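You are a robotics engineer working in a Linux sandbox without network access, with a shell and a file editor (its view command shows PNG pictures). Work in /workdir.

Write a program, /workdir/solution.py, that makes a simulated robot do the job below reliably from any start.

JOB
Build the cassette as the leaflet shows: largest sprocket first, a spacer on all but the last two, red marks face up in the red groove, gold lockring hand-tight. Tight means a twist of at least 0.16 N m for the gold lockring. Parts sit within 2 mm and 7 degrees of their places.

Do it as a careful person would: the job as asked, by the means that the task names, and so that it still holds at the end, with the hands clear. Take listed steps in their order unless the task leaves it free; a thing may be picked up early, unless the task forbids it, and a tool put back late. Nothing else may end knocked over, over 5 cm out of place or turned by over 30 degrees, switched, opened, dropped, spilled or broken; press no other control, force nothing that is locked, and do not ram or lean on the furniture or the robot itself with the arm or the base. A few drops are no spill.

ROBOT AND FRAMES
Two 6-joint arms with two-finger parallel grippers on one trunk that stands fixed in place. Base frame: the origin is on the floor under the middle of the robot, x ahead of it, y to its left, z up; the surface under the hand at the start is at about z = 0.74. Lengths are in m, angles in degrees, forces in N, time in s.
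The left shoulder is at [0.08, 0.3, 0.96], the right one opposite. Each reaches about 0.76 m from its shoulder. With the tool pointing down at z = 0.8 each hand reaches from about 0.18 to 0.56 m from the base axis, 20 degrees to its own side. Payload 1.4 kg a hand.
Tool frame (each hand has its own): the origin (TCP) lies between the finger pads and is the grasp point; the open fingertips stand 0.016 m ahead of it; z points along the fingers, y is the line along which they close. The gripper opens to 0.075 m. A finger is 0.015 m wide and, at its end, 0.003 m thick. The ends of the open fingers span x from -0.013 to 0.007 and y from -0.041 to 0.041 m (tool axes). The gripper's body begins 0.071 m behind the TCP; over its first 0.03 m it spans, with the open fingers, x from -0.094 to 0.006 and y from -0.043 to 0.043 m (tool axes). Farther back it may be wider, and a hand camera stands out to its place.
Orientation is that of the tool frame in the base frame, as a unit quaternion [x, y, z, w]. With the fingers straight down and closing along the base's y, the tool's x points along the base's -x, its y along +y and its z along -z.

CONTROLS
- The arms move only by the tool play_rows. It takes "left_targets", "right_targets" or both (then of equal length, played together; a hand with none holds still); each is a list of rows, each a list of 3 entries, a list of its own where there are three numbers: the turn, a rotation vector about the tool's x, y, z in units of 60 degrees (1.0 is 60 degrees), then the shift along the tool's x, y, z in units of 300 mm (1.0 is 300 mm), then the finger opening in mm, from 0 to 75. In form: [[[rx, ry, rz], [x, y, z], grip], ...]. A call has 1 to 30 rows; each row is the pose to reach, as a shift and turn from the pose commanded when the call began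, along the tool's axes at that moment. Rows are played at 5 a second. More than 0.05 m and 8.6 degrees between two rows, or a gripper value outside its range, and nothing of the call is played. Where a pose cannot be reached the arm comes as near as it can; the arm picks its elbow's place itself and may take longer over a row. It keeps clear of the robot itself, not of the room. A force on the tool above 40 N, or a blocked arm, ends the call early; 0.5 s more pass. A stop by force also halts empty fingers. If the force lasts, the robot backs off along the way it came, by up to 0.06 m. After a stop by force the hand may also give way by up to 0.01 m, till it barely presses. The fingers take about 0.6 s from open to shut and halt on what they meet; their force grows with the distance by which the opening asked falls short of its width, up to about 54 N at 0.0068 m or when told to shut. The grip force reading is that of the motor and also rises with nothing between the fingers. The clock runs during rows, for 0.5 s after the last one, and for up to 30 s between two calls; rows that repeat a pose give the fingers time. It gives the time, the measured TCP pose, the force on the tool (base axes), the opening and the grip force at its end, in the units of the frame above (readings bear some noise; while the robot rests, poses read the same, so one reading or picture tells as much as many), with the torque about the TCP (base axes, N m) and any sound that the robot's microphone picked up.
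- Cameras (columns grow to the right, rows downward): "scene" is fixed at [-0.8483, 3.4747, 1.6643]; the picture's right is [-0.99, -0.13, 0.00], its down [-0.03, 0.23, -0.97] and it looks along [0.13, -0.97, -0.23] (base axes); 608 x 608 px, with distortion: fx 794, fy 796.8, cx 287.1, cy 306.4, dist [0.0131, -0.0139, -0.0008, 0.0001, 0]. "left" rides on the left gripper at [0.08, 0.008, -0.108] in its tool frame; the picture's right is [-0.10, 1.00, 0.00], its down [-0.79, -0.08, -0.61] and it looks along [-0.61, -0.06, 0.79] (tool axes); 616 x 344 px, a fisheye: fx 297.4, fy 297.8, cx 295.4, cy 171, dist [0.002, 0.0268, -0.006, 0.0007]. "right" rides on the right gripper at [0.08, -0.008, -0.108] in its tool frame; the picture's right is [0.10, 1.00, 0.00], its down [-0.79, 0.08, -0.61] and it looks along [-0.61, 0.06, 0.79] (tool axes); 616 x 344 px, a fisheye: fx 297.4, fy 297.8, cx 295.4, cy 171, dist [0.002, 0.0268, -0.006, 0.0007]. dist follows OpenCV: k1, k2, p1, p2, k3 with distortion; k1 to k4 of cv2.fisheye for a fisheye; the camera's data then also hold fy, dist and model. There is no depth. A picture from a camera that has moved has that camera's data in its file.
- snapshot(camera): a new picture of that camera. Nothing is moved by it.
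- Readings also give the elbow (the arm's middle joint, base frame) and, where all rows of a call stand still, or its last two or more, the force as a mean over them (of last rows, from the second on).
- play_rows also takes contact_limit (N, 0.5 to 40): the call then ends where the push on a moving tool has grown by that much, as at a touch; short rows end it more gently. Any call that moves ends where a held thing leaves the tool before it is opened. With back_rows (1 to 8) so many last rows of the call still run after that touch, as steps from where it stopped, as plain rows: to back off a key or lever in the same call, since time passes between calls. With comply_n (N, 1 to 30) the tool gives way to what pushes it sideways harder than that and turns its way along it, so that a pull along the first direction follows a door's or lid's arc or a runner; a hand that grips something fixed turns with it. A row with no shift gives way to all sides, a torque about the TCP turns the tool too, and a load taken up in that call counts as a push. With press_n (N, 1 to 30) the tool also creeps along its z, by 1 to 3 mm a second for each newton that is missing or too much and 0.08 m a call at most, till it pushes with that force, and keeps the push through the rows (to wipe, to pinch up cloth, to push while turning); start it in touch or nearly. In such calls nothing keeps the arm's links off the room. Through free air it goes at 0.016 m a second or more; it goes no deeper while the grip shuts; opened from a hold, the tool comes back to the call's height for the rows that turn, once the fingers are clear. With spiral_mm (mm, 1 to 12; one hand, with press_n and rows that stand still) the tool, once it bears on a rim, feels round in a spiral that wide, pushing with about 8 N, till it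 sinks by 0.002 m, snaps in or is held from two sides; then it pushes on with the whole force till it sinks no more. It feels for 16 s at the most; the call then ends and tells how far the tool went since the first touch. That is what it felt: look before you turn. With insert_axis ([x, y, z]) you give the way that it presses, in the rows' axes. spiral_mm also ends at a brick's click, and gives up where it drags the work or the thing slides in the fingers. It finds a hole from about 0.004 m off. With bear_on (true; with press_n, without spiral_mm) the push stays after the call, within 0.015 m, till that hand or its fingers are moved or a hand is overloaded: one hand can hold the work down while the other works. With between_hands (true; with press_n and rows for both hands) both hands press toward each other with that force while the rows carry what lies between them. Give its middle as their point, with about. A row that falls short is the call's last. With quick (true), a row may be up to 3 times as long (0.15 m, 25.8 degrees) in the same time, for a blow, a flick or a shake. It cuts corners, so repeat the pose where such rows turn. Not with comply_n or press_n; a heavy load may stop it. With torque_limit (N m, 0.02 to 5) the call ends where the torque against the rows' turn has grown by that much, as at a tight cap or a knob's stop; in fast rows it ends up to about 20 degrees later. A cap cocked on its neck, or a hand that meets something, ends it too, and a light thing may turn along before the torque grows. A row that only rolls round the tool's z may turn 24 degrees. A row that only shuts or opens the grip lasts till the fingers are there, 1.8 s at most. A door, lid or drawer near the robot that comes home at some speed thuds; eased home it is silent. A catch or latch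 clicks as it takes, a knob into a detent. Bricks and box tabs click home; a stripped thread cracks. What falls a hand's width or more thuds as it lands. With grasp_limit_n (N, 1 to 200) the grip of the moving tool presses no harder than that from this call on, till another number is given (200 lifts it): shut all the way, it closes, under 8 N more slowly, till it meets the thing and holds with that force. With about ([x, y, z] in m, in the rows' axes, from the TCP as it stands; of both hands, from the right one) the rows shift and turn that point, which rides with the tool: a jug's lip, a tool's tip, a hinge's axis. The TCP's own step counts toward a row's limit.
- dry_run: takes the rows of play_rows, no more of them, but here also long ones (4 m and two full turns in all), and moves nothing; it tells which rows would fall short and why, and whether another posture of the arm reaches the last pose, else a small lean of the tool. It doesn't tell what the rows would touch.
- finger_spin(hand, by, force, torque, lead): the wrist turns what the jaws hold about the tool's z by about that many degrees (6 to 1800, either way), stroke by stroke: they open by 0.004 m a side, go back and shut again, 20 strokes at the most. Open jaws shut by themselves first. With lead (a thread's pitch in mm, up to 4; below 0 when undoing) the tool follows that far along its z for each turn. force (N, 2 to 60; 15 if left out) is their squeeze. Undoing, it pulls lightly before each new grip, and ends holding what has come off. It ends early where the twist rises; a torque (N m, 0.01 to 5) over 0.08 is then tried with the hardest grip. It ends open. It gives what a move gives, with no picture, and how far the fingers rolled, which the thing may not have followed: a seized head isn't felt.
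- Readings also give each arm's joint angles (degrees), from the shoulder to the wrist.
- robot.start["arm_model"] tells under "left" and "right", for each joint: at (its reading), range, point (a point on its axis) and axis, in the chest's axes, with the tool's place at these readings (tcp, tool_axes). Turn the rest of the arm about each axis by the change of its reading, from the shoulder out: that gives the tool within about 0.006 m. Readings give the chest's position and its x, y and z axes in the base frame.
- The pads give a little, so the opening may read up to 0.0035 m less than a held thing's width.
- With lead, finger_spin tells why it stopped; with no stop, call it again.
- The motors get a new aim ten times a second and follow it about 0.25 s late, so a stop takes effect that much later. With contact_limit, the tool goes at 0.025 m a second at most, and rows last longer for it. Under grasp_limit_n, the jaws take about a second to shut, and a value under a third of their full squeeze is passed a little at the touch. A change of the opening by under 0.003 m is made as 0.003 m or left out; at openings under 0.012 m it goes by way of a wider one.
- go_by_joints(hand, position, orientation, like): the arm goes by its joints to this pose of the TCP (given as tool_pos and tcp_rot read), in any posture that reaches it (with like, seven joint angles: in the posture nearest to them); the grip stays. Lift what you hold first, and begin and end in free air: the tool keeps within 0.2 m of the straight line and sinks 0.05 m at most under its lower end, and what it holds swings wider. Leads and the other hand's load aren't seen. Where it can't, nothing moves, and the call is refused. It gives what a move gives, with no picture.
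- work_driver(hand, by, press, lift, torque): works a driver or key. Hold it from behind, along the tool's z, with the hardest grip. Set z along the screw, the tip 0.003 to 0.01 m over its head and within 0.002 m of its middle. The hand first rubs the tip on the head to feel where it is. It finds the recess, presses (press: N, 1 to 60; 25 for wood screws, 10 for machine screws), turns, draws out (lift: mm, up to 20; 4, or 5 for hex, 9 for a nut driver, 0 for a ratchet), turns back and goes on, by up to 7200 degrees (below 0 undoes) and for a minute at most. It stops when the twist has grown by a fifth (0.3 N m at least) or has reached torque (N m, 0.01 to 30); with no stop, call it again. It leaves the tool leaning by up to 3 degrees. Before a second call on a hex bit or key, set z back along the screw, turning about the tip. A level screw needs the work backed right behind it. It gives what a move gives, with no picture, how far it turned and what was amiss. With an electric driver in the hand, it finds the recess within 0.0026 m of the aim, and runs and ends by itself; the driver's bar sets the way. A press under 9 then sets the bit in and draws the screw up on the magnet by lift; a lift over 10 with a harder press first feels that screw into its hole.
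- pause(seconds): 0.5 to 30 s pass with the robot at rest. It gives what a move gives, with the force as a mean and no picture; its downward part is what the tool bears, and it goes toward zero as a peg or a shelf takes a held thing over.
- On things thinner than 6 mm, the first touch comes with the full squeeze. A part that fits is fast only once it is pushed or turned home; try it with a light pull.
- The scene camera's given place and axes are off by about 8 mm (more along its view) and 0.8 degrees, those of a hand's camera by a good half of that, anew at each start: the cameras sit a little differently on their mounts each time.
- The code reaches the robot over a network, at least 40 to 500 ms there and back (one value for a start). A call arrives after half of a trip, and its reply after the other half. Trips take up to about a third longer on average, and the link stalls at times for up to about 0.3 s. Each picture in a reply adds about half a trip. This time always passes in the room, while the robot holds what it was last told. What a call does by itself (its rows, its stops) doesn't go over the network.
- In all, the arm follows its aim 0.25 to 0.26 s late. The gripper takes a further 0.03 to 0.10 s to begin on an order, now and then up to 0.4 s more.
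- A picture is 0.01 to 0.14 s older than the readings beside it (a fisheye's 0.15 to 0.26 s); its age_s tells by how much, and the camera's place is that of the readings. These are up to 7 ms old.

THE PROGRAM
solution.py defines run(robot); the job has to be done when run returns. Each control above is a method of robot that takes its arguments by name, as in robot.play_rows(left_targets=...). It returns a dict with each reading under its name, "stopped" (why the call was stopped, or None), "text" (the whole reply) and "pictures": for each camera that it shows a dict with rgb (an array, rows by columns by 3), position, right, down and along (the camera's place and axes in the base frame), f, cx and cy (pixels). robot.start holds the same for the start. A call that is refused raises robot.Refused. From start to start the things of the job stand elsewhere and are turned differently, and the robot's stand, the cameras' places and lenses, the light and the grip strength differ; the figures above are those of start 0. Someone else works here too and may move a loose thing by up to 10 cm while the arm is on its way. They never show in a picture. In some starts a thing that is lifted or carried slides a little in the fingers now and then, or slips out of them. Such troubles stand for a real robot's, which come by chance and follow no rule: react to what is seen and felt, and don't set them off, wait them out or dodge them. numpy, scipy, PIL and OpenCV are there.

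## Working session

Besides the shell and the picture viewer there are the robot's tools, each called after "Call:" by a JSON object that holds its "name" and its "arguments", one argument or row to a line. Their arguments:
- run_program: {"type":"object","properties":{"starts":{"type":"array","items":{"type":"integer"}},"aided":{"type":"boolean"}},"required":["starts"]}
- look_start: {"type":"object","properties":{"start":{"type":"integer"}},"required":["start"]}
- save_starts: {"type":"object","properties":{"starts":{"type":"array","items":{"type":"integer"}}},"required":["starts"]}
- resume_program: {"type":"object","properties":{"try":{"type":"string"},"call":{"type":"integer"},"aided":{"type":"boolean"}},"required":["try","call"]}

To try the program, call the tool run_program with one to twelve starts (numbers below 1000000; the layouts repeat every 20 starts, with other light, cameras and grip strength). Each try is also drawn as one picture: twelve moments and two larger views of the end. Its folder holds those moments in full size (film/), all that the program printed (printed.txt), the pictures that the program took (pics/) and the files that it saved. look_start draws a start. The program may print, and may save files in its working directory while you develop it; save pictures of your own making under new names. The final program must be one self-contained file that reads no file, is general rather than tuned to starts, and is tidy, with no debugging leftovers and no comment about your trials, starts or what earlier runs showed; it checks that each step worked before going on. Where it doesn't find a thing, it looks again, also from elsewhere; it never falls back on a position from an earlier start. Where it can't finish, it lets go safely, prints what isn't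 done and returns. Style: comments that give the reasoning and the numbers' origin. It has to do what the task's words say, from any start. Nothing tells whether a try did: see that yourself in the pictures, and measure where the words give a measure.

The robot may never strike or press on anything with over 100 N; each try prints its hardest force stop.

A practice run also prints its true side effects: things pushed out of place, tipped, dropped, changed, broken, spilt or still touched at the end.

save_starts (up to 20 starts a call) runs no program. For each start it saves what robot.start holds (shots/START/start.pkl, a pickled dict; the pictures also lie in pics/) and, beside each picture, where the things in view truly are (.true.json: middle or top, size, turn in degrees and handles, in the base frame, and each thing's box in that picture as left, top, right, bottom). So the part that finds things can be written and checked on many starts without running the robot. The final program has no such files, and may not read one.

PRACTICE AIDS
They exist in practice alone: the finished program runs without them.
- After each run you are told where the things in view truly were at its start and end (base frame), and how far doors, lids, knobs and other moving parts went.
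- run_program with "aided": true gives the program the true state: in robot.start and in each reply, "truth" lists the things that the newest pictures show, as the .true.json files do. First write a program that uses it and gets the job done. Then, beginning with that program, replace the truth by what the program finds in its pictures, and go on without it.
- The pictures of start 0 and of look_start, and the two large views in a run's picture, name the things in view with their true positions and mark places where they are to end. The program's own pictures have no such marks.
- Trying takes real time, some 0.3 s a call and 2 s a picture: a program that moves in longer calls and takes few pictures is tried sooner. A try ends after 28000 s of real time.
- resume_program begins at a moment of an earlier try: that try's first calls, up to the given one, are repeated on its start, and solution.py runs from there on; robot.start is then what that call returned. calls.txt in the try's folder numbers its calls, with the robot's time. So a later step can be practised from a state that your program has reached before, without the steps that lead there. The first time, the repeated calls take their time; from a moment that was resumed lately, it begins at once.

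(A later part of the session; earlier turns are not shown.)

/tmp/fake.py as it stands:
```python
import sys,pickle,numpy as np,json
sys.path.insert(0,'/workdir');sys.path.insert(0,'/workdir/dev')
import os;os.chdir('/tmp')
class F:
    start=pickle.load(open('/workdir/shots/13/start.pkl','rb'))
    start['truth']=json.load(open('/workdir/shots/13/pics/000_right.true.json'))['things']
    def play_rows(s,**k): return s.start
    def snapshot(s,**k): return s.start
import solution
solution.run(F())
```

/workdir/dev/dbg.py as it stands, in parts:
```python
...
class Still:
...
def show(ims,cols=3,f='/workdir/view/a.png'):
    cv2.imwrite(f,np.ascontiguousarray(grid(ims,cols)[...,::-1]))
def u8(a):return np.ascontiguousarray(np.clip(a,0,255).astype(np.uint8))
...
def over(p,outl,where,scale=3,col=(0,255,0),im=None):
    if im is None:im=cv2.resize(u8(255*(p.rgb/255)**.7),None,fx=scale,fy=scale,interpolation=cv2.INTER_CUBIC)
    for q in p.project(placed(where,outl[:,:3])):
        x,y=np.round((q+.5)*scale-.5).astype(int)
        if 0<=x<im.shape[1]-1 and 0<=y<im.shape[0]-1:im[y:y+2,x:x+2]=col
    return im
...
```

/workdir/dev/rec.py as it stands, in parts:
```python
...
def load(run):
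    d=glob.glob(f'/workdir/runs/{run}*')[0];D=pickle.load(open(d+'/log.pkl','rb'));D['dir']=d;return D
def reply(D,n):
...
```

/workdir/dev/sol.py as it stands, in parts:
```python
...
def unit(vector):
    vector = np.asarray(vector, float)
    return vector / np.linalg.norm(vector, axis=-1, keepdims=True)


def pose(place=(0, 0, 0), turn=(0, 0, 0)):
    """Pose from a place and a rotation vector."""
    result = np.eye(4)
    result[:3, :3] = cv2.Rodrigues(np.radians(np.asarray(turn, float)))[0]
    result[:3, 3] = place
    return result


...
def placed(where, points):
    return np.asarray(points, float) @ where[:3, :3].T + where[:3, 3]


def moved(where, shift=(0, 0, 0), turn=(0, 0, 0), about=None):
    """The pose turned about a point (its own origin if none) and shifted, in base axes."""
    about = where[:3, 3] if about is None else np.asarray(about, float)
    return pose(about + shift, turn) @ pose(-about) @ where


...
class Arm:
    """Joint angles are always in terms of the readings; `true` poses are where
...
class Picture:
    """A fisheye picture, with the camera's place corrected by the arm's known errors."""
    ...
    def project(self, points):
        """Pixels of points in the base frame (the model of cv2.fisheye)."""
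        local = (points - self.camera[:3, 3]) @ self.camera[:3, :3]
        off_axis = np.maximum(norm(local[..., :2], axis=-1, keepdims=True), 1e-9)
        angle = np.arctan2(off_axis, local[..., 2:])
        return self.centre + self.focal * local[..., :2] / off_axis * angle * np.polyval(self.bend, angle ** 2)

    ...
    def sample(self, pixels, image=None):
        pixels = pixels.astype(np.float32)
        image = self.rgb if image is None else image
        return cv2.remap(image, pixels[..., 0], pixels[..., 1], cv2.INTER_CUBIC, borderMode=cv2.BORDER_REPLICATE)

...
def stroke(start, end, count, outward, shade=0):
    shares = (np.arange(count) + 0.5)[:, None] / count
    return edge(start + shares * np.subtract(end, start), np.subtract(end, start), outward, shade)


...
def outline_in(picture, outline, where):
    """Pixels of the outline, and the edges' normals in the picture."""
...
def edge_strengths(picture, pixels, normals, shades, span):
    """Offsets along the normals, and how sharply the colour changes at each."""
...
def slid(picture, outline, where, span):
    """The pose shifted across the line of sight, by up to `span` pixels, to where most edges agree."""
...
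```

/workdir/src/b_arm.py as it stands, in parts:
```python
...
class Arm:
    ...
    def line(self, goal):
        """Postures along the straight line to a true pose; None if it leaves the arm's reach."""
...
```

```bash
cd /workdir && cat src/c_pic.py src/d_fit.py src/f_room.py
```

```text
# ---------------------------------------------------------------------------
# Pictures
# ---------------------------------------------------------------------------

def camera_pose(data):
    return frame(1000 * np.array(data["position"]), data["along"], np.array(data["right"]))


class Picture:
    """A fisheye picture, with the camera's place corrected by the arm's known errors."""

    def __init__(self, arm, data):
        self.arm, self.joints = arm, arm.joints.copy()
        self.rgb = data["rgb"].astype(np.float32)
        self.given_focal = np.array([data["f"], data["fy"]])
        self.centre = np.array([data["cx"], data["cy"]])
        self.bend = np.r_[np.array(data["dist"])[::-1], 1]
        self.read_tool = camera_pose(data) @ inverse(arm.given_mount)
        self.correct()

    def correct(self, slack=0):
        arm = self.arm
        self.focal = self.given_focal * arm.focal
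        true = arm.tool(self.joints + arm.errors(self.joints) + slack)
        self.tool = true @ inverse(arm.tool(self.joints)) @ self.read_tool
        self.camera = self.tool @ arm.mount

    def project(self, points):
        """Pixels of points in the base frame (the model of cv2.fisheye)."""
        local = (points - self.camera[:3, 3]) @ self.camera[:3, :3]
        off_axis = np.maximum(norm(local[..., :2], axis=-1, keepdims=True), 1e-9)
        angle = np.arctan2(off_axis, local[..., 2:])
        return self.centre + self.focal * local[..., :2] / off_axis * angle * np.polyval(self.bend, angle ** 2)

    def rays(self, pixels):
        flat = (np.asarray(pixels, float) - self.centre) / self.focal
        angle = bent = np.maximum(norm(flat, axis=-1, keepdims=True), 1e-9)
        for _ in range(6):
            angle = bent / np.polyval(self.bend, angle ** 2)
        return np.concatenate([flat / bent * np.sin(angle), np.cos(angle)], -1) @ self.camera[:3, :3].T

    def on_level(self, pixels, height):
        """Where the pixels' rays meet a level plane; rays that don't go down end far away."""
        rays, eye = self.rays(pixels), self.camera[:3, 3]
        return eye + rays * (eye[2] - height) / np.maximum(-rays[..., 2:], 1e-3)

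    def inside(self, pixels, border=4):
        size = np.array(self.rgb.shape[1::-1])
        return ((pixels >= border) & (pixels < size - border)).all(-1)

    def sample(self, pixels, image=None):
        pixels = pixels.astype(np.float32)
        image = self.rgb if image is None else image
        return cv2.remap(image, pixels[..., 0], pixels[..., 1], cv2.INTER_CUBIC, borderMode=cv2.BORDER_REPLICATE)

    # --- coloured patches

    def redness(self):
        red, green, blue = cv2.split(self.rgb)
        return (red - np.maximum(green, blue) - abs(green - blue)) / (red + 30)

    def goldness(self):
        red, green, blue = cv2.split(self.rgb)
        return np.minimum(red - blue, 2.2 * (green - blue)) / (red + 30)

    def rims(self, mask, least):
        """Outer rims (pixels) of the mask's patches that lie wholly in the picture."""
        found = cv2.findContours(mask.astype(np.uint8), cv2.RETR_LIST, cv2.CHAIN_APPROX_NONE)[0]
        outer = [rim[:, 0] for rim in found if len(rim) >= least and cv2.contourArea(rim, True) <= 0]
        return [rim for rim in outer if len(rim) < 600 and self.inside(rim, 2).all()]

    def red_spots(self):
        """Middle (pixel) of each small red patch, and the mean colour round it."""
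        redness, spots = self.redness(), []
        for rim in self.rims(redness > 0.2, 4):
            (left, top), (right, bottom) = rim.min(0) - 2, rim.max(0) + 3
            if max(right - left, bottom - top) < 45 and redness[top:bottom, left:right].max() > 0.28:
                weight = np.clip(redness[top:bottom, left:right] - 0.08, 0, None) * self.rgb[top:bottom, left:right, 0]
                rows, columns = np.mgrid[top:bottom, left:right]
                middle = np.array([(weight * columns).sum(), (weight * rows).sum()]) / weight.sum()
                around = middle + (rim - middle) + 4 * unit(rim - middle + 1e-6)
                spots.append((middle, np.median(self.sample(around[None])[0], axis=0)))
        return spots

    def round_patches(self, image, levels, height, radius, tolerance, roundness=0.06):
        """Middles (pixels) of patches that, laid on the level plane, are circles of about that radius."""
        found = []
        for threshold in levels:
            for rim in self.rims(image > threshold, 20):
                flat = self.on_level(rim, height)[:, :2]
                mean = flat.mean(0)
                if abs(norm(flat - mean, axis=1).mean() / radius - 1) > tolerance:
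                    continue
                # An ellipse, since the camera's tilt may be known badly.
                middle, sides, angle = cv2.fitEllipse((flat - mean).astype(np.float32))
                local = (flat - mean - middle) @ pose(turn=(0, 0, angle))[:2, :2] / np.maximum(sides, 1e-3) * 2
                error = norm(local, axis=1).std()
                if error < roundness and min(sides) > (1 - 1.3 * tolerance) * max(sides):
                    found.append((error, self.project(np.r_[mean + middle, height])))
        best = []
        for _, pixel in sorted(found, key=lambda entry: entry[0]):
            if all(norm(pixel - other) > 5 for other in best):
                best.append(pixel)
        return best


# ---------------------------------------------------------------------------
# Fitting a known outline to a picture
# ---------------------------------------------------------------------------
# An outline is an array of rows: point (3), tangent (3), direction out of the
# material (3), and shade: 1 where the material is the lighter side of the edge,
# -1 where it is the darker one, 0 where that depends on the light.

def edge(points, tangents, outward, shade):
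    points = np.asarray(points, float)
    return np.c_[points, unit(tangents) + 0 * points, unit(outward) + 0 * points, np.full(len(points), shade)]


def stroke(start, end, count, outward, shade=0):
    shares = (np.arange(count) + 0.5)[:, None] / count
    return edge(start + shares * np.subtract(end, start), np.subtract(end, start), outward, shade)


def circle(radius, height, count, shade=0, hole=False, middle=(0, 0, 0)):
    angles = np.arange(count) * 360 / count
    spokes = level(angles)
    return edge(middle + radius * spokes + height * UP, level(angles + 90), -spokes if hole else spokes, shade)


def outline_in(picture, outline, where):
    """Pixels of the outline, and the edges' normals in the picture."""
    points = placed(where, outline[:, :3])
    pixels = picture.project(points)
    along = unit(picture.project(points + 0.1 * outline[:, 3:6] @ where[:3, :3].T) - pixels + 1e-9)
    out = picture.project(points + 0.1 * outline[:, 6:9] @ where[:3, :3].T) - pixels
    normals = along[:, ::-1] * (1, -1)
    return pixels, normals * np.where((normals * out).sum(1) < 0, -1, 1)[:, None]


def edge_strengths(picture, pixels, normals, shades, span):
    """Offsets along the normals, and how sharply the colour changes at each."""
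    offsets = np.arange(-span - 0.75, span + 0.76, 0.25)
    lines = pixels[:, None] + offsets[:, None] * normals[:, None]
    sideways = 0.8 * normals[:, None, ::-1] * (1, -1)
    colours = sum(picture.sample(lines + k * sideways) for k in (-1, 0, 1)) / 3
    change = colours[:, 6:] - colours[:, :-6]
    strength = norm(change, axis=2)
    return offsets[3:-3], np.where(shades[:, None] * change.sum(2) <= 0, strength, 0)


def slid(picture, outline, where, span):
    """The pose shifted across the line of sight, by up to `span` pixels, to where most edges agree."""
    pixels, normals = outline_in(picture, outline, where)
    seen = picture.inside(pixels)
    offsets, strength = edge_strengths(picture, pixels[seen], normals[seen], outline[seen, 9], 1.5 * span + 1)
    # One strong edge must not outvote many faint ones.
    votes = cv2.GaussianBlur(strength ** 2 / (strength ** 2 + 25 ** 2), (9, 1), 2.5)
    votes -= cv2.blur(votes, (25, 1))
    steps = np.arange(-span, span + 0.1, 0.5)
    shifts = np.stack(np.meshgrid(steps, steps), -1).reshape(-1, 2)
    columns = np.round((shifts @ normals[seen].T - offsets[0]) * 4).astype(int)
    scores = votes[np.arange(seen.sum()), columns].mean(1) * (1 - 0.15 * (norm(shifts, axis=1) / span) ** 2)
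    return onto_pixel(picture, where, outline[seen, :3].mean(0), shift=shifts[scores.argmax()]), scores.max()


def onto_pixel(picture, where, point, pixel=None, shift=0):
    """The pose shifted across the line of sight so that one of its points shows at that pixel."""
    point, eye = placed(where, point), picture.camera[:3, 3]
    pixel = picture.project(point) + shift if pixel is None else pixel
    return moved(where, eye + picture.rays(pixel) * norm(point - eye) - point)


def fit(picture, outline, guess, spread, spans=(3, 2, 1.5, 1.5), start=None):
    """Pose at which the outline lies on the picture's edges, and the share of it that does.

    `spread` tells how far the guess may be off: mm along and degrees about its own axes."""
    spread = np.asarray(spread, float)
    change = np.zeros(6) if start is None else difference(inverse(guess) @ start, np.eye(4))
    support = 0.0
    for span in spans:
        pixels, normals = outline_in(picture, outline, guess @ pose(change[:3], change[3:]))
        seen = picture.inside(pixels)
        if seen.sum() < 8:
            return guess, 0.0
        points, pixels, normals = outline[seen, :3], pixels[seen], normals[seen]
        offsets, strength = edge_strengths(picture, pixels, normals, outline[seen, 9], span + 0.25)
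        before, here, after = strength[:, :-2], strength[:, 1:-1], strength[:, 2:]
        peaks = np.where((here >= before) & (here > after), here, 0)
        pick = np.arange(len(points)), (np.sqrt(peaks) * np.exp(-(offsets[1:-1] / span) ** 2)).argmax(1)
        bend = np.minimum(before[pick] - 2 * here[pick] + after[pick], -1e-6)
        found = offsets[1:-1][pick[1]] + 0.25 * np.clip(0.5 * (before[pick] - after[pick]) / bend, -1, 1)
        # Steps of under 10 grey levels are the picture's grain.
        trust = np.clip((peaks[pick] - 10) / 25, 0, 1)

        def misses(values):
            moved_pixels = picture.project(placed(guess @ pose(values[:3], values[3:]), points))
            return ((moved_pixels - pixels) * normals).sum(1) - found

        for _ in range(3):
            miss = misses(change)
            slopes = np.stack([misses(change + 0.01 * step) - miss for step in np.eye(6)], 1) / 0.01
            weights = trust / (1 + (miss / (0.4 * span)) ** 2) ** 2 / 0.5 ** 2      # an edge is good to half a pixel
            system = slopes.T @ (weights[:, None] * slopes) + np.diag(spread ** -2)
            change = change - np.linalg.solve(system, slopes.T @ (weights * miss) + change / spread ** 2)
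        support = np.mean((trust > 0) & (abs(misses(change)) < 0.7))
    return guess @ pose(change[:3], change[3:]), support


# ---------------------------------------------------------------------------
# Keeping clear
# ---------------------------------------------------------------------------

# Spheres (x, y, z, radius) that cover the hand and one finger, in tool axes; from
# the given sizes and from pictures that one hand took of the other.
HAND = np.array([[-20, 20, -75, 28], [-20, -20, -75, 28], [-70, 20, -78, 30], [-70, -20, -78, 30],
                 [-44, 0, -115, 36], [-44, 0, -160, 38], [15, 0, -118, 13], [50, 0, -118, 12], [88, 0, -118, 21]], float)
FINGER = np.array([[3, 2, 11, 5], [-3, 3, -2, 10], [-10, 5, -20, 17], [-20, 8, -44, 25], [-58, 6, -54, 20]], float)
# Spheres on the arm: link, the two joints between which it lies, how far along, radius.
LIMBS = [(1, 1, 2, 0.5, 45), (1, 1, 2, 1.0, 60), (2, 2, 3, 0.25, 60), (2, 2, 3, 0.5, 52),
         (2, 2, 3, 0.75, 45), (2, 2, 3, 1.0, 48), (3, 3, 4, 0.6, 38)]


def spheres(arm, joints, load=None):
    """Middles and radii of the spheres that cover an arm and its load, for a stack of postures."""
    points, axes, tool = arm.hinges(joints + arm.offset)
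    fingers = [FINGER * (1, side, 1, 1) + (0, side * max(arm.grip, arm.opening) / 2, 0, 0) for side in (1, -1)]
    hand = np.vstack([HAND] + fingers + ([] if load is None else [load]))
    middles = [hand[:, :3] @ np.swapaxes(tool[..., :3, :3], -1, -2) + tool[..., None, :3, 3]]
    middles += [points[..., [a], :] * (1 - share) + points[..., [b], :] * share for _, a, b, share, _ in LIMBS]
    middles.append(points[..., [4], :] + 22 * axes[..., [4], :])          # the wrist's outer motor
    return np.concatenate(middles, -2), np.r_[hand[:, 3], [limb[4] for limb in LIMBS], 40]


class Room:
    """Upright boxes (pose, low corner, high corner) that the hands stay out of."""

    def __init__(self, arms):
        self.arms = arms
        self.boxes = {"trunk": (pose(), (-200, -210, 0), (130, 210, 1100))}
        self.load = {side: None for side in arms}
        self.random = np.random.default_rng(0)

    def clearance(self, arm, joints, others=None, ignore=()):
        """Least distance of the arm from everything else, for each posture."""
        middles, radii = spheres(arm, joints, self.load[arm.side])
        least = np.inf
        for name, (where, low, high) in self.boxes.items():
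            if name not in ignore:
                local = placed(inverse(where), middles)
                gaps = norm(np.maximum(0, np.maximum(np.subtract(low, local), local - high)), axis=-1) - radii
                if name == "trunk":                   # the arm's root stands on it
                    gaps = gaps[..., :-len(LIMBS) - 1]
                least = np.minimum(least, gaps.min(-1))
        if others is None:
            other = next(other for other in self.arms.values() if other is not arm)
            others = spheres(other, other.joints, self.load[other.side])
        gaps = norm(middles[..., None, :] - others[0], axis=-1) - radii[:, None] - others[1]
        return np.minimum(least, gaps.min((-1, -2)))

    def route(self, arm, goal, margin):
        """Postures that lead to the goal through free air: straight, else by one or two random waypoints."""
        start = arm.joints
        at_start, at_goal = self.clearance(arm, np.array([start, goal]))

        def free(a, b):
            way = np.linspace(a, b, int(abs(b - a).max() / 2.5) + 3)
            # Near its ends the way may be as tight as the ends themselves are.
            need = np.minimum(at_start - 2 + 0.7 * abs(way - start).max(1), at_goal - 2 + 0.7 * abs(way - goal).max(1))
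            return (self.clearance(arm, way) >= np.minimum(need, margin)).all()

        if free(start, goal):
            return [goal]
        from_start, to_goal = [], []
        for attempt in range(600):
            share = self.random.uniform(0, 1)
            spread = self.random.normal(size=6) * (4 + attempt / 15)
            via = np.clip(start + share * (goal - start) + spread, arm.low + 4, arm.high - 4)
            if self.clearance(arm, via) < margin:
                continue
            first, last = free(start, via), free(via, goal)
            if first and last:
                return [via, goal]
            if first or last:
                for known in (to_goal if first else from_start)[-5:]:
                    if free(via, known):
                        return [via, known, goal] if first else [known, via, goal]
                (from_start if first else to_goal).append(via)
        raise Trouble(f"the {arm.side} arm finds no free way")

    def travel(self, arm, goal, margin=20, speed=ROW_MM, within=None):
        if not arm.follow(self.route(arm, goal, margin), speed, rest=3):
            raise Trouble(f"the {arm.side} hand met something on its way")
        if within:
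            arm.settle(goal, within)


def hand_pose(place, heading, dip, roll):
    """Tool pointing along a heading and dipping below the level. At roll 0 the
    camera hangs below it; at roll 90 the camera is on its left."""
    ahead = level(heading) * np.cos(np.radians(dip)) - UP * np.sin(np.radians(dip))
    left = level(heading + 90)
    return frame(place, ahead, np.cross(left, ahead) * np.cos(np.radians(roll)) + left * np.sin(np.radians(roll)))


def reach(arm, goal, margin=4):
    """The posture, elbow up, that puts the tool at the goal; None if there is none."""
    bearing = azimuth(goal[:3, 3] - 150 * goal[:3, 2] - arm.points[0])
    ahead, left = level(bearing), level(bearing + 90)
    dip = np.degrees(np.arctan2(-goal[2, 2], goal[:3, 2] @ ahead))
    swing = np.degrees(np.arcsin(np.clip(goal[:3, 2] @ left, -1, 1)))
    # The right arm's joints read as the mirror image of the left arm's.
    seed = np.clip([-bearing * arm.outward, 40, 90, dip - 40, 90 + swing * arm.outward, 0], arm.low + 5, arm.high - 5)
    now = arm.tool(seed)
    seed[5] = -arm.outward * np.degrees(np.arctan2(goal[:3, 0] @ now[:3, 1], goal[:3, 0] @ now[:3, 0]))
    return arm.solve(goal, np.clip(seed, arm.low + 5, arm.high - 5), margin)
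```

```bash
cd /workdir && cat src/g_survey.py dev/dbg.py dev/rec.py dev/fake.py solution.py
```

```text
# ---------------------------------------------------------------------------
# The survey: where things are, and how the arms' readings err
# ---------------------------------------------------------------------------

def clusters(sightings, radius, least):
    """Groups of sightings (picture, pixel, place) that agree on a place, largest first."""
    groups, left = [], list(sightings)
    while left:
        places = np.array([place for _, _, place in left])
        near = norm(places[:, None] - places, axis=2) < radius
        middle = np.median(places[near[near.sum(1).argmax()]], axis=0)
        gaps = norm(places - middle, axis=1)
        # One sighting to a picture: the nearest.
        group = {left[i][0]: left[i][1] for i in np.argsort(-gaps) if gaps[i] < radius}
        if len(group) < least:
            break
        groups.append(Landmark(middle, group))
        left = [entry for entry, gap in zip(left, gaps) if gap >= radius]
    return groups


class Landmark:
    def __init__(self, place, pixels, blur=0.5):
        self.place, self.pixels, self.blur = np.array(place, float), pixels, blur


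def on_plane(pictures, find, height):
    return [(picture, pixel, picture.on_level(pixel, height)) for picture in pictures for pixel in find(picture)]


def adjust(arms, pictures, landmarks, rises=()):
    """Bundle adjustment of the arms' errors and the landmarks' places.

    `rises` lists (landmark, landmark, height of the second above the first)."""
    # For each arm: the joints' offsets (the tool is given as off by 2 to 6 degrees),
    # their slack, the camera's tilt on its mount, and its focal length. For each
    # picture: what friction leaves of the slack, joint by joint.
    arm_spread = np.r_[2, [5] * 3, 3, 3, [0.02] * 3, [0.3] * 3, [0.5] * 3, 0.004]
    spread = np.r_[arm_spread, arm_spread, np.tile(SLACK, len(pictures)), [40] * 3 * len(landmarks)]
    values = np.zeros(len(spread))
    first_landmark = 32 + 6 * len(pictures)
    starts = np.array([landmark.place for landmark in landmarks])
    for tolerance in (40, 20, 10, 5, 3, 2, 2, 2):
        system, slope = np.diag(spread ** -2.0), values / spread ** 2
        places = starts + values[first_landmark:].reshape(-1, 3)
        for number, arm in enumerate(arms.values()):
            own = values[16 * number:16 * number + 16]
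            arm.offset, arm.play, arm.focal = own[:6].copy(), own[6:12].copy(), 1 + own[15]
            arm.mount = pose((0, 0, TIP_Z), own[12:15]) @ pose((0, 0, -TIP_Z)) @ arm.finger_mount
        for number, picture in enumerate(pictures):
            arm, slack = picture.arm, 32 + 6 * number + np.arange(6)
            picture.correct(values[slack])
            seen = [k for k, landmark in enumerate(landmarks) if picture in landmark.pixels]
            pivots, axes, tool = arm.hinges(picture.joints + arm.errors(picture.joints))
            pivots, axes = np.vstack([pivots, [placed(tool, (0, 0, TIP_Z))] * 3]), np.vstack([axes, tool[:3, :3].T])
            sides = arm.weight_side(picture.joints)
            for k in seen:
                pixel = picture.project(places[k])
                by_place = (picture.project(places[k] + 0.1 * np.eye(3)) - pixel).T / 0.1
                by_turn = -by_place @ np.radians(np.cross(axes, places[k] - pivots)).T
                rows = np.c_[by_turn[:, :6], by_turn[:, :6] * sides, by_turn[:, 6:], pixel - picture.centre,
                             by_turn[:, :6], by_place] / landmarks[k].blur
                miss = (pixel - landmarks[k].pixels[picture]) / landmarks[k].blur
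                weight = 1 / (1 + (norm(miss) / tolerance) ** 2)
                used = np.r_[16 * list(arms).index(arm.side) + np.arange(16), slack, first_landmark + 3 * k + np.arange(3)]
                system[np.ix_(used, used)] += weight * rows.T @ rows
                slope[used] += weight * rows.T @ miss
        for lower, upper, rise in rises:
            pair = np.array([landmarks.index(lower), landmarks.index(upper)])
            used, row = first_landmark + 3 * pair + 2, np.array([-1, 1]) / 0.3
            system[np.ix_(used, used)] += np.outer(row, row)
            slope[used] += row * (row @ places[pair, 2] - rise / 0.3)
        values -= np.linalg.solve(system, slope)
    for landmark, place in zip(landmarks, places):
        landmark.place = place
    return values[32:first_landmark].reshape(-1, 6)


def crossing_rays(pictures, spots, allowed):
    """Landmarks at which the rays to the spots of at least three pictures meet."""
    owners = [picture for picture in pictures for _ in spots[picture]]
    pixels = [pixel for picture in pictures for pixel in spots[picture]]
    if len(pixels) < 3:
        return []
    eyes = np.array([picture.camera[:3, 3] for picture in owners])
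    rays = np.array([picture.rays(pixel) for picture, pixel in zip(owners, pixels)])
    a, b = np.triu_indices(len(rays), 1)
    across = np.cross(rays[a], rays[b])
    size = np.maximum((across ** 2).sum(1), 1e-9)
    depth = (np.cross(eyes[b] - eyes[a], rays[b]) * across).sum(1) / size
    places = eyes[a] + depth[:, None] * rays[a]
    good = (size > 0.03) & (depth > 50) & (abs(((eyes[b] - eyes[a]) * across).sum(1)) < 1.5 * np.sqrt(size))
    places = places[good & allowed(places)]
    gaps = norm(np.cross(places[:, None] - eyes, rays), axis=2)
    found = []
    while len(places):
        best = np.clip(1 - (gaps / 2.0) ** 2, 0, 1).sum(1).argmax()
        agree = np.flatnonzero(gaps[best] < 2.0)
        if len({owners[i] for i in agree}) < 3:
            break
        found.append(Landmark(places[best], {owners[i]: pixels[i] for i in agree}))
        gaps[:, agree] = 99
        gaps[norm(places - places[best], axis=1) < 15] = 99
    return found


class Kit:
    """What the pictures show of the work. `hub` has its origin on the axis at the
    top of the freehub body, z up, and x pointing away from the red groove."""

    def __init__(self, arms, pictures):
        red = {picture: picture.red_spots() for picture in pictures}

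        def triangles(picture):
            return [pixel for pixel, around in red[picture] if around[2] > 1.3 * around[0] + 5]

        def gold(height, tolerance):
            return on_plane(pictures, lambda picture: picture.round_patches(
                picture.goldness(), (0.4, 0.5, 0.6), height, LOCKRING_RADIUS + 0.5, tolerance, 0.08), height)

        def white(height, radius):
            return on_plane(pictures, lambda picture: picture.round_patches(
                picture.rgb.min(2), range(60, 230, 20), height, radius, 0.17), height)

        def largest(name, sightings, radius):
            groups = clusters(sightings, radius, 3)
            if not groups:
                raise Trouble(f"the {name} wasn't seen")
            return groups[0]

        # The gold ring and the stand's red triangle are one of a kind, so they can be
        # told from picture to picture while the cameras are still centimetres off.
        guess = TABLE_Z + 28
        ring = largest("lockring", gold(guess, 0.35), 70)
        triangle = largest("hub stand", on_plane(pictures, triangles, guess), 70)
        ring.blur = 1.5                           # its outline takes in its side
        adjust(arms, pictures, [ring, triangle], [(triangle, ring, 0)])
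        for _ in range(2):
            peg_z = triangle.place[2] - TRIANGLE_ABOVE_PEGS
            pegs = clusters(white(peg_z, PEG_RADIUS), 18, 3)
            caps = [entry for entry in white(peg_z + HUB_ABOVE_PEGS, CAP_RADIUS)
                    if 25 < norm((entry[2] - triangle.place)[:2]) < 55]
            cap = largest("hub", caps, 8)
            for peg in pegs:
                peg.blur = 0.3
            self.slack = adjust(arms, pictures, [ring, triangle, cap] + pegs,
                   [(triangle, cap, HUB_ABOVE_PEGS - TRIANGLE_ABOVE_PEGS)])
        self.hub = frame(cap.place, UP, cap.place - triangle.place)
        self.lockring = ring.place

        def on_board(places):
            """Between board and hub's top, and neither at the hub nor on the leaflet behind it."""
            local = placed(inverse(self.hub), places)
            return ((places[:, 2] > peg_z - 5) & (local[:, 2] < -30) & (local[:, 0] < 100)
                    & (norm(local[:, :2], axis=1) > 70) & (norm(local[:, :2], axis=1) < 400))

        marks = crossing_rays(pictures, {picture: [pixel for pixel, _ in red[picture]] for picture in pictures}, on_board)
        self.marks, self.pegs, self.triangle, self.cap, self.ring = marks, pegs, triangle, cap, ring
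import sys,pickle,numpy as np,cv2
sys.path.insert(0,'/workdir/dev')
import sol
from sol import *
np.set_printoptions(suppress=True,linewidth=220,precision=2)
class Still:
    def __init__(s,start):s.start=start
def grid(ims,cols):
    h=max(i.shape[0] for i in ims);w=max(i.shape[1] for i in ims)
    M=np.zeros(((len(ims)+cols-1)//cols*h,cols*w,3),np.uint8)
    for k,i in enumerate(ims):M[k//cols*h:k//cols*h+i.shape[0],k%cols*w:k%cols*w+i.shape[1]]=i
    return M
def show(ims,cols=3,f='/workdir/view/a.png'):
    cv2.imwrite(f,np.ascontiguousarray(grid(ims,cols)[...,::-1]))
def u8(a):return np.ascontiguousarray(np.clip(a,0,255).astype(np.uint8))
def ring(im,uv,col,r=6):cv2.circle(im,tuple(int(round(v)) for v in uv),r,col,1)
def load8(s):
    D=pickle.load(open(f'/workdir/runs/008_start{s}/log.pkl','rb'));R=Still(D['start']);A={h:Arm(R,h) for h in('left','right')};P=[]
    for e in D['log']:
        A[e['h']].read(e['read']);p=Picture(A[e['h']],e['pic']);p.tag=e['tag'];p.cmd=e['q'][A[e['h']].real];P.append(p)
    return A,P
LAY=dict(A=(601,20),B=(501,20),C=(551,-30),D=(501,-30))
def lay(s):
    s%=20
    return 'A' if s in(0,4) else 'B' if s in(1,5,8) else 'C' if s in(2,6,9,11) else 'D'
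RACK={32:(35,245,822),24:(-35,245,806),18:(-100,244,795),14:(-160,243,787),28:(15,-245,814),21:(-65,-245,800),16:(-140,-247,791)}
def over(p,outl,where,scale=3,col=(0,255,0),im=None):
    if im is None:im=cv2.resize(u8(255*(p.rgb/255)**.7),None,fx=scale,fy=scale,interpolation=cv2.INTER_CUBIC)
    for q in p.project(placed(where,outl[:,:3])):
        x,y=np.round((q+.5)*scale-.5).astype(int)
        if 0<=x<im.shape[1]-1 and 0<=y<im.shape[0]-1:im[y:y+2,x:x+2]=col
    return im
def crop(p,im,point,half,scale=3):
    u=np.round(p.project(np.array(point,float))*scale).astype(int);h=half*scale
    im=cv2.copyMakeBorder(im,h,h,h,h,cv2.BORDER_CONSTANT);u=np.clip(u,0,[616*scale,344*scale])
    return im[u[1]:u[1]+2*h,u[0]:u[0]+2*h]
"""Dev harness: records every call (pictures are in the try's pics folder)."""
import sys,pickle,os,threading,time,traceback,glob,json
import numpy as np,cv2
cv2.setNumThreads(0)
np.set_printoptions(suppress=True,linewidth=220,precision=2)
def watchdog(sec,rec=None):
    def bark():
        print('WATCHDOG',flush=True)
        if rec:rec.save()
        os._exit(3)
    t=threading.Timer(sec,bark);t.daemon=True;t.start();return t
def strip(r):
    r=dict(r);r['pictures']={c:{k:v for k,v in p.items() if k!='rgb'} for c,p in r.get('pictures',{}).items()};return r
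class Rec:
    def __init__(s,robot,base=0):
        s.robot=robot;s.start=robot.start;s.Refused=robot.Refused;s.log=[('start',{},strip(robot.start))];s.base=base;s.notes=[];s.out=open('log.txt','w');s.t0=time.time()
    def __getattr__(s,name):
        if name.startswith('__'):raise AttributeError(name)
        f=getattr(s.robot,name)
        def g(**kw):
            r=f(**kw);s.log.append((name,kw,strip(r)));s.last=r
            if 'truth' in r and name=='snapshot':s.truth={t['name']+('' if t['name']!='cassette spacer' else str(i)):t for i,t in enumerate(r['truth'])}
            if r.get('stopped'):s.say('STOPPED',r['stopped'],r['text'][:300])
            return r
        return g
    @property
    def n(s):return s.base+len(s.log)-1
    def say(s,*a):print(f'[{s.n}]',*a,file=s.out,flush=True)
    def note(s,kind,**kw):s.notes.append(dict(kind=kind,n=s.n,**kw))
    def save(s):pickle.dump(dict(log=s.log,notes=s.notes,base=s.base),open('log.pkl','wb'))
def main(robot,fn,limit=900,base=0):
    rec=Rec(robot,base);w=watchdog(limit,rec)
    try:fn(rec)
    except Exception:
        rec.say(traceback.format_exc());print(traceback.format_exc()[-600:])
    finally:
        w.cancel();rec.save();print('calls',rec.n,'real',round(time.time()-rec.t0),'cpu',round(time.process_time()))
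def load(run):
    d=glob.glob(f'/workdir/runs/{run}*')[0];D=pickle.load(open(d+'/log.pkl','rb'));D['dir']=d;return D
def reply(D,n):
    i=n-D['base'];r=dict(D['log'][i][2]);r['pictures']={c:dict(p) for c,p in r['pictures'].items()}
    if 'files' not in D:
        fs=sorted(glob.glob(D['dir']+'/pics/*.png'),key=lambda f:int(os.path.basename(f).split('_')[0]));sn=[k for k,e in enumerate(D['log']) if e[0]=='snapshot']
        D['files']=dict(zip(sn,fs[len(fs)-len(sn):]))
    for c,p in r['pictures'].items():
        p['rgb']=cv2.imread(D['files'][i] if i else f"{D['dir']}/pics/000_{c}.png")[...,::-1].copy()
    return r
"""Kinematic stand-in robot for offline checks of loops and row limits."""
import sys,pickle,json,os,numpy as np
sys.path[:0]=['/workdir','/workdir/dev']
from sol import *
class Fake:
    class Refused(Exception):pass
    def __init__(s,n=13):
        s.start=pickle.load(open(f'/workdir/shots/{n}/start.pkl','rb'));s.A={h:Arm(s,h) for h in('left','right')};s.cmd={h:a.tool(a.joints) for h,a in s.A.items()};s.g=dict(left=75,right=75)
    def rep(s):
        r=dict(s.start);r['pictures']={}
        for h,a in s.A.items():
            q=np.zeros(7);q[a.real]=a.joints;r[h+'_joint angles']=q.round(1).tolist();r[h+'_tool_pos']=(a.tool(a.joints)[:3,3]/1000).round(4).tolist();r[h+'_opening']=s.g[h]/1000
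        return r
    def put(s,h,T):
        q=s.A[h].solve(T,margin=-3);assert q is not None,'unreachable';s.A[h].joints=q;s.cmd[h]=T
    def play_rows(s,**k):
        for h in s.A:
            rows=k.get(h+'_targets');T0=s.cmd[h]
            if rows:
                assert len(rows)<=30
                for r,t,g in rows:
                    T=T0@pose(np.array(t)*300,np.array(r)*60);d=difference(T,s.cmd[h]);assert norm(d[:3])<=50 and norm(d[3:])<=8.6,d;s.put(h,T);s.g[h]=g
        return s.rep()
    def go_by_joints(s,hand,position,orientation,like=None):
        T=pose(np.array(position)*1000,Rotation.from_quat(orientation).as_rotvec(degrees=True));s.put(hand,T);return s.rep()
    def pause(s,**k):return s.rep()
    def snapshot(s,camera):
        a=s.A[camera];p=dict(s.start['pictures'][camera]);C=a.tool(a.joints)@a.given_mount;p.update(position=C[:3,3]/1000,right=C[:3,0],down=C[:3,1],along=C[:3,2]);return dict(pictures={camera:p},stopped=None,text='')
if __name__=='__main__':
    os.chdir('/tmp');import solution;solution.run(Fake(int(sys.argv[1]) if len(sys.argv)>1 else 13))
import sys;sys.path.insert(0,'/workdir/dev')
import rec
from sol import *
VIEWS=[((320,170,910),20,70,0),((330,150,900),30,70,30),((370,160,910),20,60,30),((380,180,940),10,40,60),((370,120,910),-30,70,-30),((320,120,930),-70,50,-60),
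 ((600,-30,1010),-40,50,-120),((590,-40,980),-30,50,90),((430,20,970),40,30,-150)]
def job(r):
    A={h:Arm(r,h) for h in('left','right')};room=Room(A)
    room.boxes.update(low=(pose(),(0,-900,0),(1500,900,840)),kit=(pose(),(430,-400,0),(1500,400,920)),leaf=(pose((615,0,745),(0,29,0)),(0,-230,-50),(300,230,310)))
    def look(a,tag):
        a.look();r.note('look',h=a.side,tag=tag,q=a.joints.copy(),cmd=a.command.copy(),opening=a.opening)
    for h,a in A.items():
        s=a.outward;q0=a.joints.copy();a.synchronise();r.say('sync',a.joints-q0,r.last['text'][:200] if hasattr(r,'last') else '')
        a.slide(moved(a.true(),(-40,0,90)),30);look(a,'open')
        room.travel(a,reach(a,hand_pose((400,380*s,1050),0,10,0)),30);look(a,'open');a.set_grip(0);a.follow([a.joints],rest=3);look(a,'shut')
    for h,a in A.items():
        s=a.outward
        for p,hd,dip,roll in VIEWS:
            q=reach(a,hand_pose(np.multiply(p,(1,s,1)),hd*s,dip,roll*s))
            room.travel(a,q,30);r.say(h,'miss',difference(a.tool(q),a.tool(a.joints)),'lag',a.command-a.joints,'F',a.force);look(a,'view')
        if h=='left':
            q=reach(a,hand_pose((470,40,1000),-20,45,0));room.travel(a,q,30)
            for d in [(0,0,0),(2,0,0),(0,2,0),(0,-1,0),(-1,0,-1),(0,-2,0),(0,1,2),(0,0,-6)]:
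                q=a.solve(moved(a.tool(q),d));e=[]
                for k in range(5):
                    a.follow([q]);e.append(round(norm(difference(a.tool(q),a.tool(a.joints))[:3]),2))
                    if e[-1]<.3:break
                r.say('step',d,e,a.joints-q,a.lag[1],a.lag[-1]);look(a,'step')
        room.travel(a,reach(a,hand_pose((380,380*s,1000),0,45,0)),30)
def run(robot):rec.main(robot,job,600)
```

```bash
cd /workdir && cat > /tmp/v1.py <<'E'
import sys;sys.path.insert(0,'/workdir/dev')
from dbg import *;import rec
D=rec.load('009_start22');ims=[]
for n in D['notes']:
    if n['h']=='left' and n['tag'] in('open','shut'):
        r=rec.reply(D,n['n']);im=r['pictures']['left']['rgb'];print(n['tag'],n['opening'],n['n'])
        ims.append(cv2.resize(u8(255*(im[100:]/255)**.6),None,fx=2.4,fy=2.4,interpolation=cv2.INTER_CUBIC))
show(ims[1:],1)
E
timeout 100 python /tmp/v1.py
```

```text
open 75.0 3
open 75.0 5
shut 0.0 8
```

View /workdir/view/a.png

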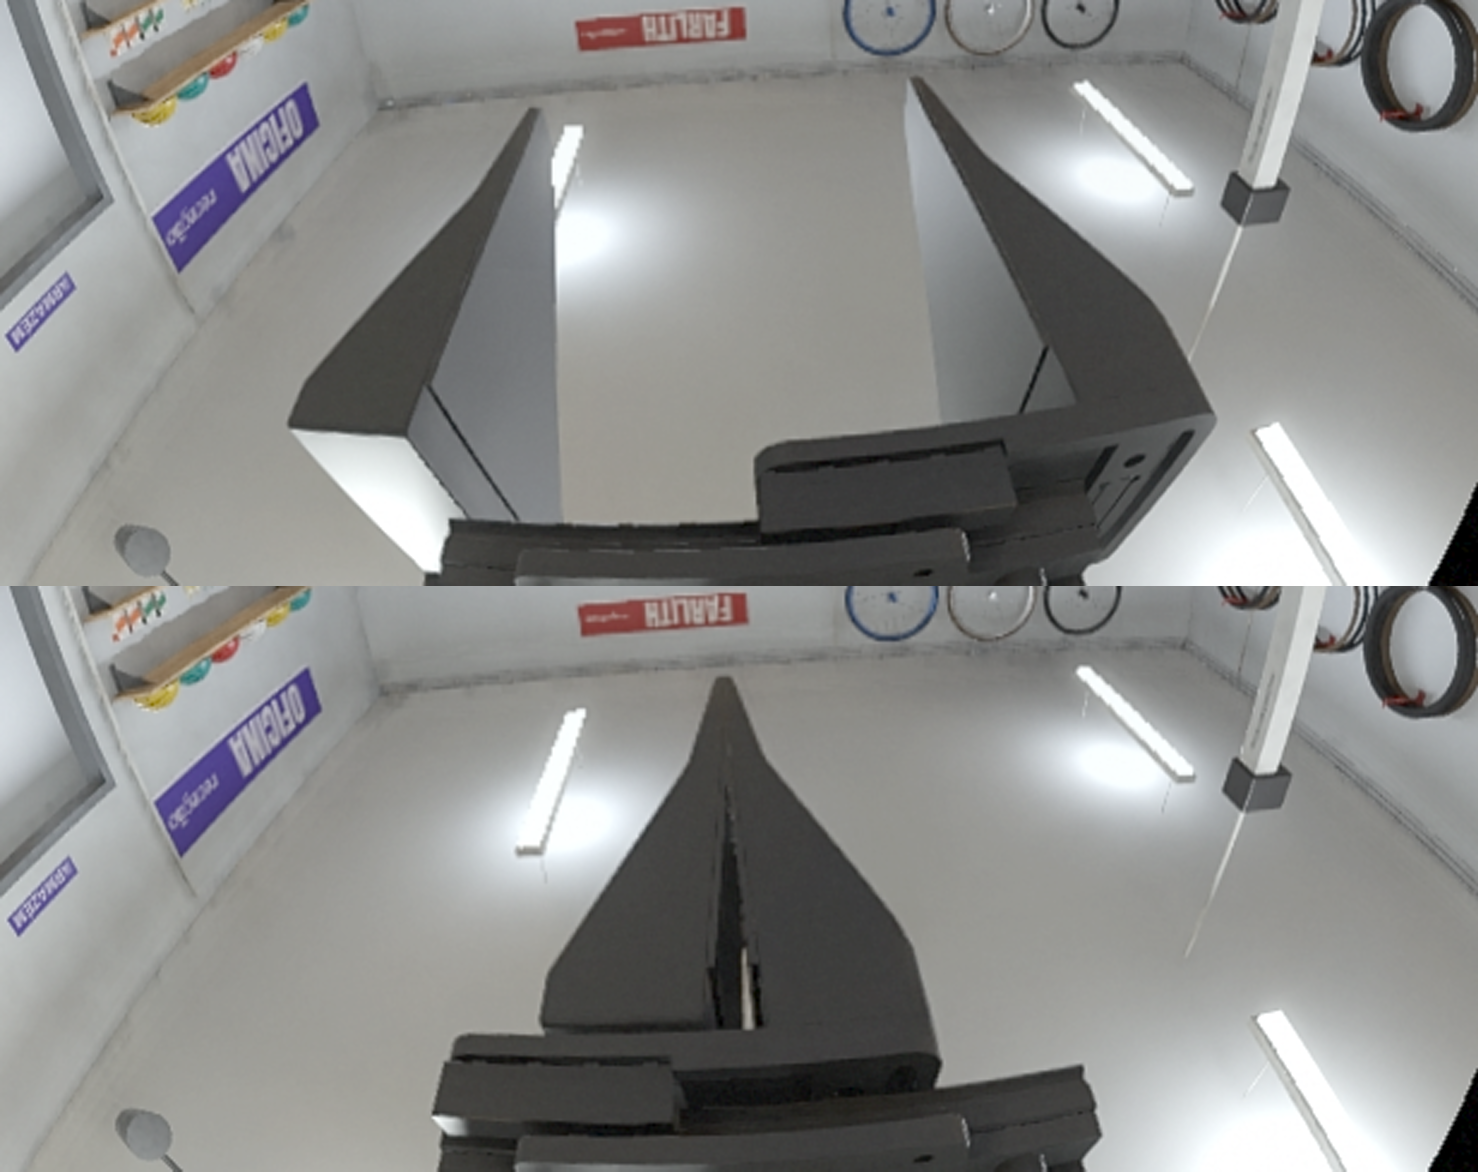

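```bash
cd /workdir && cat > dev/fing.py <<'E'
import sys;sys.path.insert(0,'/workdir/dev')
from dbg import *;import rec
from scipy.optimize import least_squares
C=[]
for s in range(20,28):
    D=rec.load(f'009_start{s}');R=Still(rec.reply(D,0))
    for h in('left','right'):
        a=Arm(R,h);ns=[n for n in D['notes'] if n['h']==h and n['tag'] in('open','shut')][1:3];P=[]
        nom=a.given_mount.copy()
        for n in ns:
            p=Picture(a,rec.reply(D,n['n'])['pictures'][h]);p.op=n['opening'];p.camera=nom.copy();P.append(p)
        C.append(dict(s=s,h=h,P=P,nom=nom,x=np.zeros(6)))
def outl(V,op):
    o=[]
    for sd in(1,-1):
        W=(V+(0,op/2,0))*(1,sd,1)
        for i,c in enumerate((8,14,14)):o.append(stroke(W[i],W[i+1],c,(0,sd,0),-1))
        o.append(stroke(W[0]+(0,-.4*sd,tipd),W[0]+(0,-1.2*sd,tipd),2,(0,0,1),-1))
    return np.vstack(o)
tipd=.7
V=np.array([[5,1.8,15.3],[6,4.5,-5],[7,12,-23],[7,21,-42.]])
def tool(c):return pose((0,0,16))@pose(c['x'][:3],c['x'][3:])@pose((0,0,-16))
def meas(p,o,T,span):
    px,nm=outline_in(p,o,T);off,st=edge_strengths(p,px,nm,o[:,9],span+.25)
    st=st*np.exp(-(off/span)**2*.3);k=st[:,1:-1].argmax(1)+1;i=np.arange(len(k));b,h,a=st[i,k-1],st[i,k],st[i,k+1]
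    return px+nm*(off[k]+.25*np.clip(.5*(b-a)/np.minimum(b-2*h+a,-1e-6),-1,1))[:,None],nm,np.clip((h-10)/25,0,1)
# first: slide on shut, then depth on open
for c in C:
    p=c['P'][1];T,sc=slid(p,outl(V,0),np.eye(4),30);best=None
    for d in np.arange(-14,14.1,1):
        T2=moved(T,unit(placed(T,(5,0,0))-p.camera[:3,3])*d);_,_,w=meas(c['P'][0],outl(V,75),T2,2.5)
        if best is None or w.sum()>best[0]:best=(w.sum(),T2)
    c['x'][:3]=best[1][:3,3]
for span in(8,6,4,3,2,2,2):
    M=[[meas(p,outl(V,p.op),tool(c),span) for p in c['P']] for c in C]
    def res(z):
        global tipd
        W=z[:12].reshape(4,3);tipd=z[12];r=[(W[0,2]+tipd-16)/.05,(W[3,2]+42)/.05,(tipd-.7)/.05];r=[np.array(r),(W-V).ravel()/20];O={0:outl(W,0),75:outl(W,75)}
        for k,c in enumerate(C):
            x=z[13+6*k:19+6*k];T=tool(dict(x=x));r.append(x/[3,3,3,.5,.5,.5])
            for p,(px,nm,w) in zip(c['P'],M[k]):
                e=((p.project(placed(T,O[round(p.op)][:,:3]))-px)*nm).sum(1);r.append(np.sqrt(w)*e/np.sqrt(1+(e/(.3*span))**2)/.7)
        return np.concatenate(r)
    z=np.r_[V.ravel(),tipd,np.concatenate([c['x'] for c in C])];S=least_squares(res,z,max_nfev=4);z=S.x;V=z[:12].reshape(4,3);tipd=z[12]
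    for k,c in enumerate(C):c['x']=z[13+6*k:19+6*k]
    print(span,S.cost,V.ravel())
X=np.array([c['x'] for c in C]);print(X,X.mean(0),X.std(0))
E=np.array([[((p.project(placed(tool(c),outl(V,p.op)[:,:3]))-m[0])*m[1]).sum(1) for p,m in zip(c['P'],MM)] for c,MM in zip(C,M)])
print(np.median(E,0).round(1),np.median(abs(E)))
ims=[]
for c in C[4:6]:
    for p in c['P']:ims.append(over(p,outl(V,p.op),tool(c))[330:900,300:1600])
show(ims[:3],1);pickle.dump([(c['s'],c['h'],tool(c)) for c in C],open('/tmp/fing.pkl','wb'))
E
timeout 500 python dev/fing.py
```

```text
8 643.4758004184675 [  6.25   1.94  15.28   7.03   5.85  -9.67   7.02  11.9  -25.13   6.36  19.31 -42.  ]
6 178.1720447250194 [  6.52   1.74  15.28   6.89   6.19 -10.68   7.07  11.32 -23.47   7.    19.17 -42.  ]
4 128.58723158496736 [  6.49   1.74  15.28   6.89   6.25 -11.01   7.03  10.88 -22.45   7.02  19.12 -42.  ]
3 113.0978978675068 [  6.46   1.75  15.28   6.89   6.26 -11.04   7.02  10.39 -21.28   7.01  19.11 -42.  ]
2 98.79419834168816 [  6.43   1.76  15.28   6.89   6.25 -11.06   7.02  10.05 -20.51   7.    19.1  -42.  ]
2 97.95160200872601 [  6.42   1.76  15.28   6.88   6.25 -11.07   7.01   9.62 -19.48   7.01  19.09 -42.  ]
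2 98.7307582129402 [  6.42   1.76  15.28   6.88   6.25 -11.05   7.01   9.4  -18.94   7.01  19.09 -42.  ]
[[  0.02   0.18  -2.06   0.23  -0.28  -0.37]
 [  0.16  -1.51  -4.25   0.03  -0.13  -0.26]
 [ -1.22   1.04  -2.82  -0.04  -0.25   0.27]
 [  3.65   1.46  -5.69  -0.27   0.01   0.01]
 [  0.5    3.67  -4.15   0.18  -0.13   0.21]
 [ -3.07  -0.62  -1.85  -0.07  -0.03   0.31]
 [ -0.24   0.92  -5.97  -0.15   0.1    0.23]
 [ -1.52   3.03  -4.36   0.05   0.15  -0.14]
 [ -4.55   3.24   3.35   0.02  -0.01   0.4 ]
 [  7.99  -2.14 -18.99  -0.11  -0.2   -0.07]
 [ 10.24   0.85  -8.58   0.25   0.11  -0.22]
 [  3.52   0.11  -9.35  -0.4    0.53   0.14]
 [ -5.63  -1.99   2.11   0.36   0.03   0.35]
 [ -4.08  -1.21  -3.49  -0.1   -0.06  -0.19]
 [ -5.69  -3.23   1.47   0.01   0.37   0.07]
 [ -0.1    2.91  -0.81  -0.08  -0.06   0.05]] [-0.    0.42 -4.09 -0.01  0.01  0.05] [4.4  2.04 5.14 0.19 0.21 0.23]
[[-0.2 -0.1 -0.2 -0.1 -0.  -0.   0.   0.  -0.1 -0.1 -0.1 -0.  -0.  -0.  -0.  -0.   0.  -0.  -0.  -0.1 -0.1 -0.  -0.  -0.  -0.  -0.   0.   0.   0.  -0.   0.   0.  -0.   0.  -0.  -0.   0.1  0.2 -0.1 -0.1 -0.1  0.  -0.
   0.   0.1  0.  -0.1  0.   0.   0.  -0.   0.   0.  -0.  -0.   0.   0.  -0.  -0.   0.  -0.  -0.  -0.  -0.  -0.  -0.  -0.1 -0.  -0.1 -0.  -0.1 -0.1 -0.  -0.  -0.   0. ]
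 [ 0.1  0.1  0.1  0.1  0.   0.1  0.  -0.  -0.1 -0.   0.   0.   0.1  0.1  0.   0.   0.  -0.  -0.   0.  -0.  -0.  -0.  -0.  -0.  -0.  -0.   0.  -0.  -0.  -0.  -0.  -0.  -0.   0.  -0.  -0.1 -0.1  0.1  0.   0.   0.  -0.1
  -0.1 -0.1 -0.1 -0.1 -0.   0.   0.  -0.   0.   0.   0.   0.  -0.  -0.1 -0.1 -0.  -0.  -0.  -0.  -0.  -0.  -0.   0.   0.   0.   0.  -0.   0.  -0.  -0.  -0.1  0.1 -0.1]] 0.06465413917349305
```

```bash
cd /workdir && cat > /tmp/v2.py <<'E'
import sys;sys.path.insert(0,'/workdir/dev')
from dbg import *;import rec
F=pickle.load(open('/tmp/fing.pkl','rb'));ims=[];acc={}
xs=np.arange(-45,20,.125);zs=np.arange(28,-50,-.125);X,Z=np.meshgrid(xs,zs)
for s,h,T in F:
    D=rec.load(f'009_start{s}');a=Arm(Still(rec.reply(D,0)),h);n=[n for n in D['notes'] if n['h']==h and n['tag']=='open'][1]
    p=Picture(a,rec.reply(D,n['n'])['pictures'][h]);p.camera=a.given_mount.copy()
    sd=-1 if h=='left' else 1
    im=p.sample(p.project(placed(T,np.stack([X,0*X+sd*37.5,Z],-1))));acc.setdefault(h,[]).append(im)
for h in acc:
    m=np.median(acc[h],0);im=u8(255*(np.clip(m,0,255)/255)**.7)
    for x in range(-40,20,10):cv2.line(im,(int((x+45)*8),0),(int((x+45)*8),12),(255,0,0),1);cv2.putText(im,str(x),(int((x+45)*8),24),0,.4,(255,0,0))
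    for z in range(-40,28,4):cv2.line(im,(0,int((28-z)*8)),(12,int((28-z)*8)),(255,0,0),1);cv2.putText(im,str(z),(14,int((28-z)*8)),0,.4,(255,0,0))
    ims.append(im)
show(ims,2)
E
timeout 200 python /tmp/v2.py
```

```text
(no output)
```

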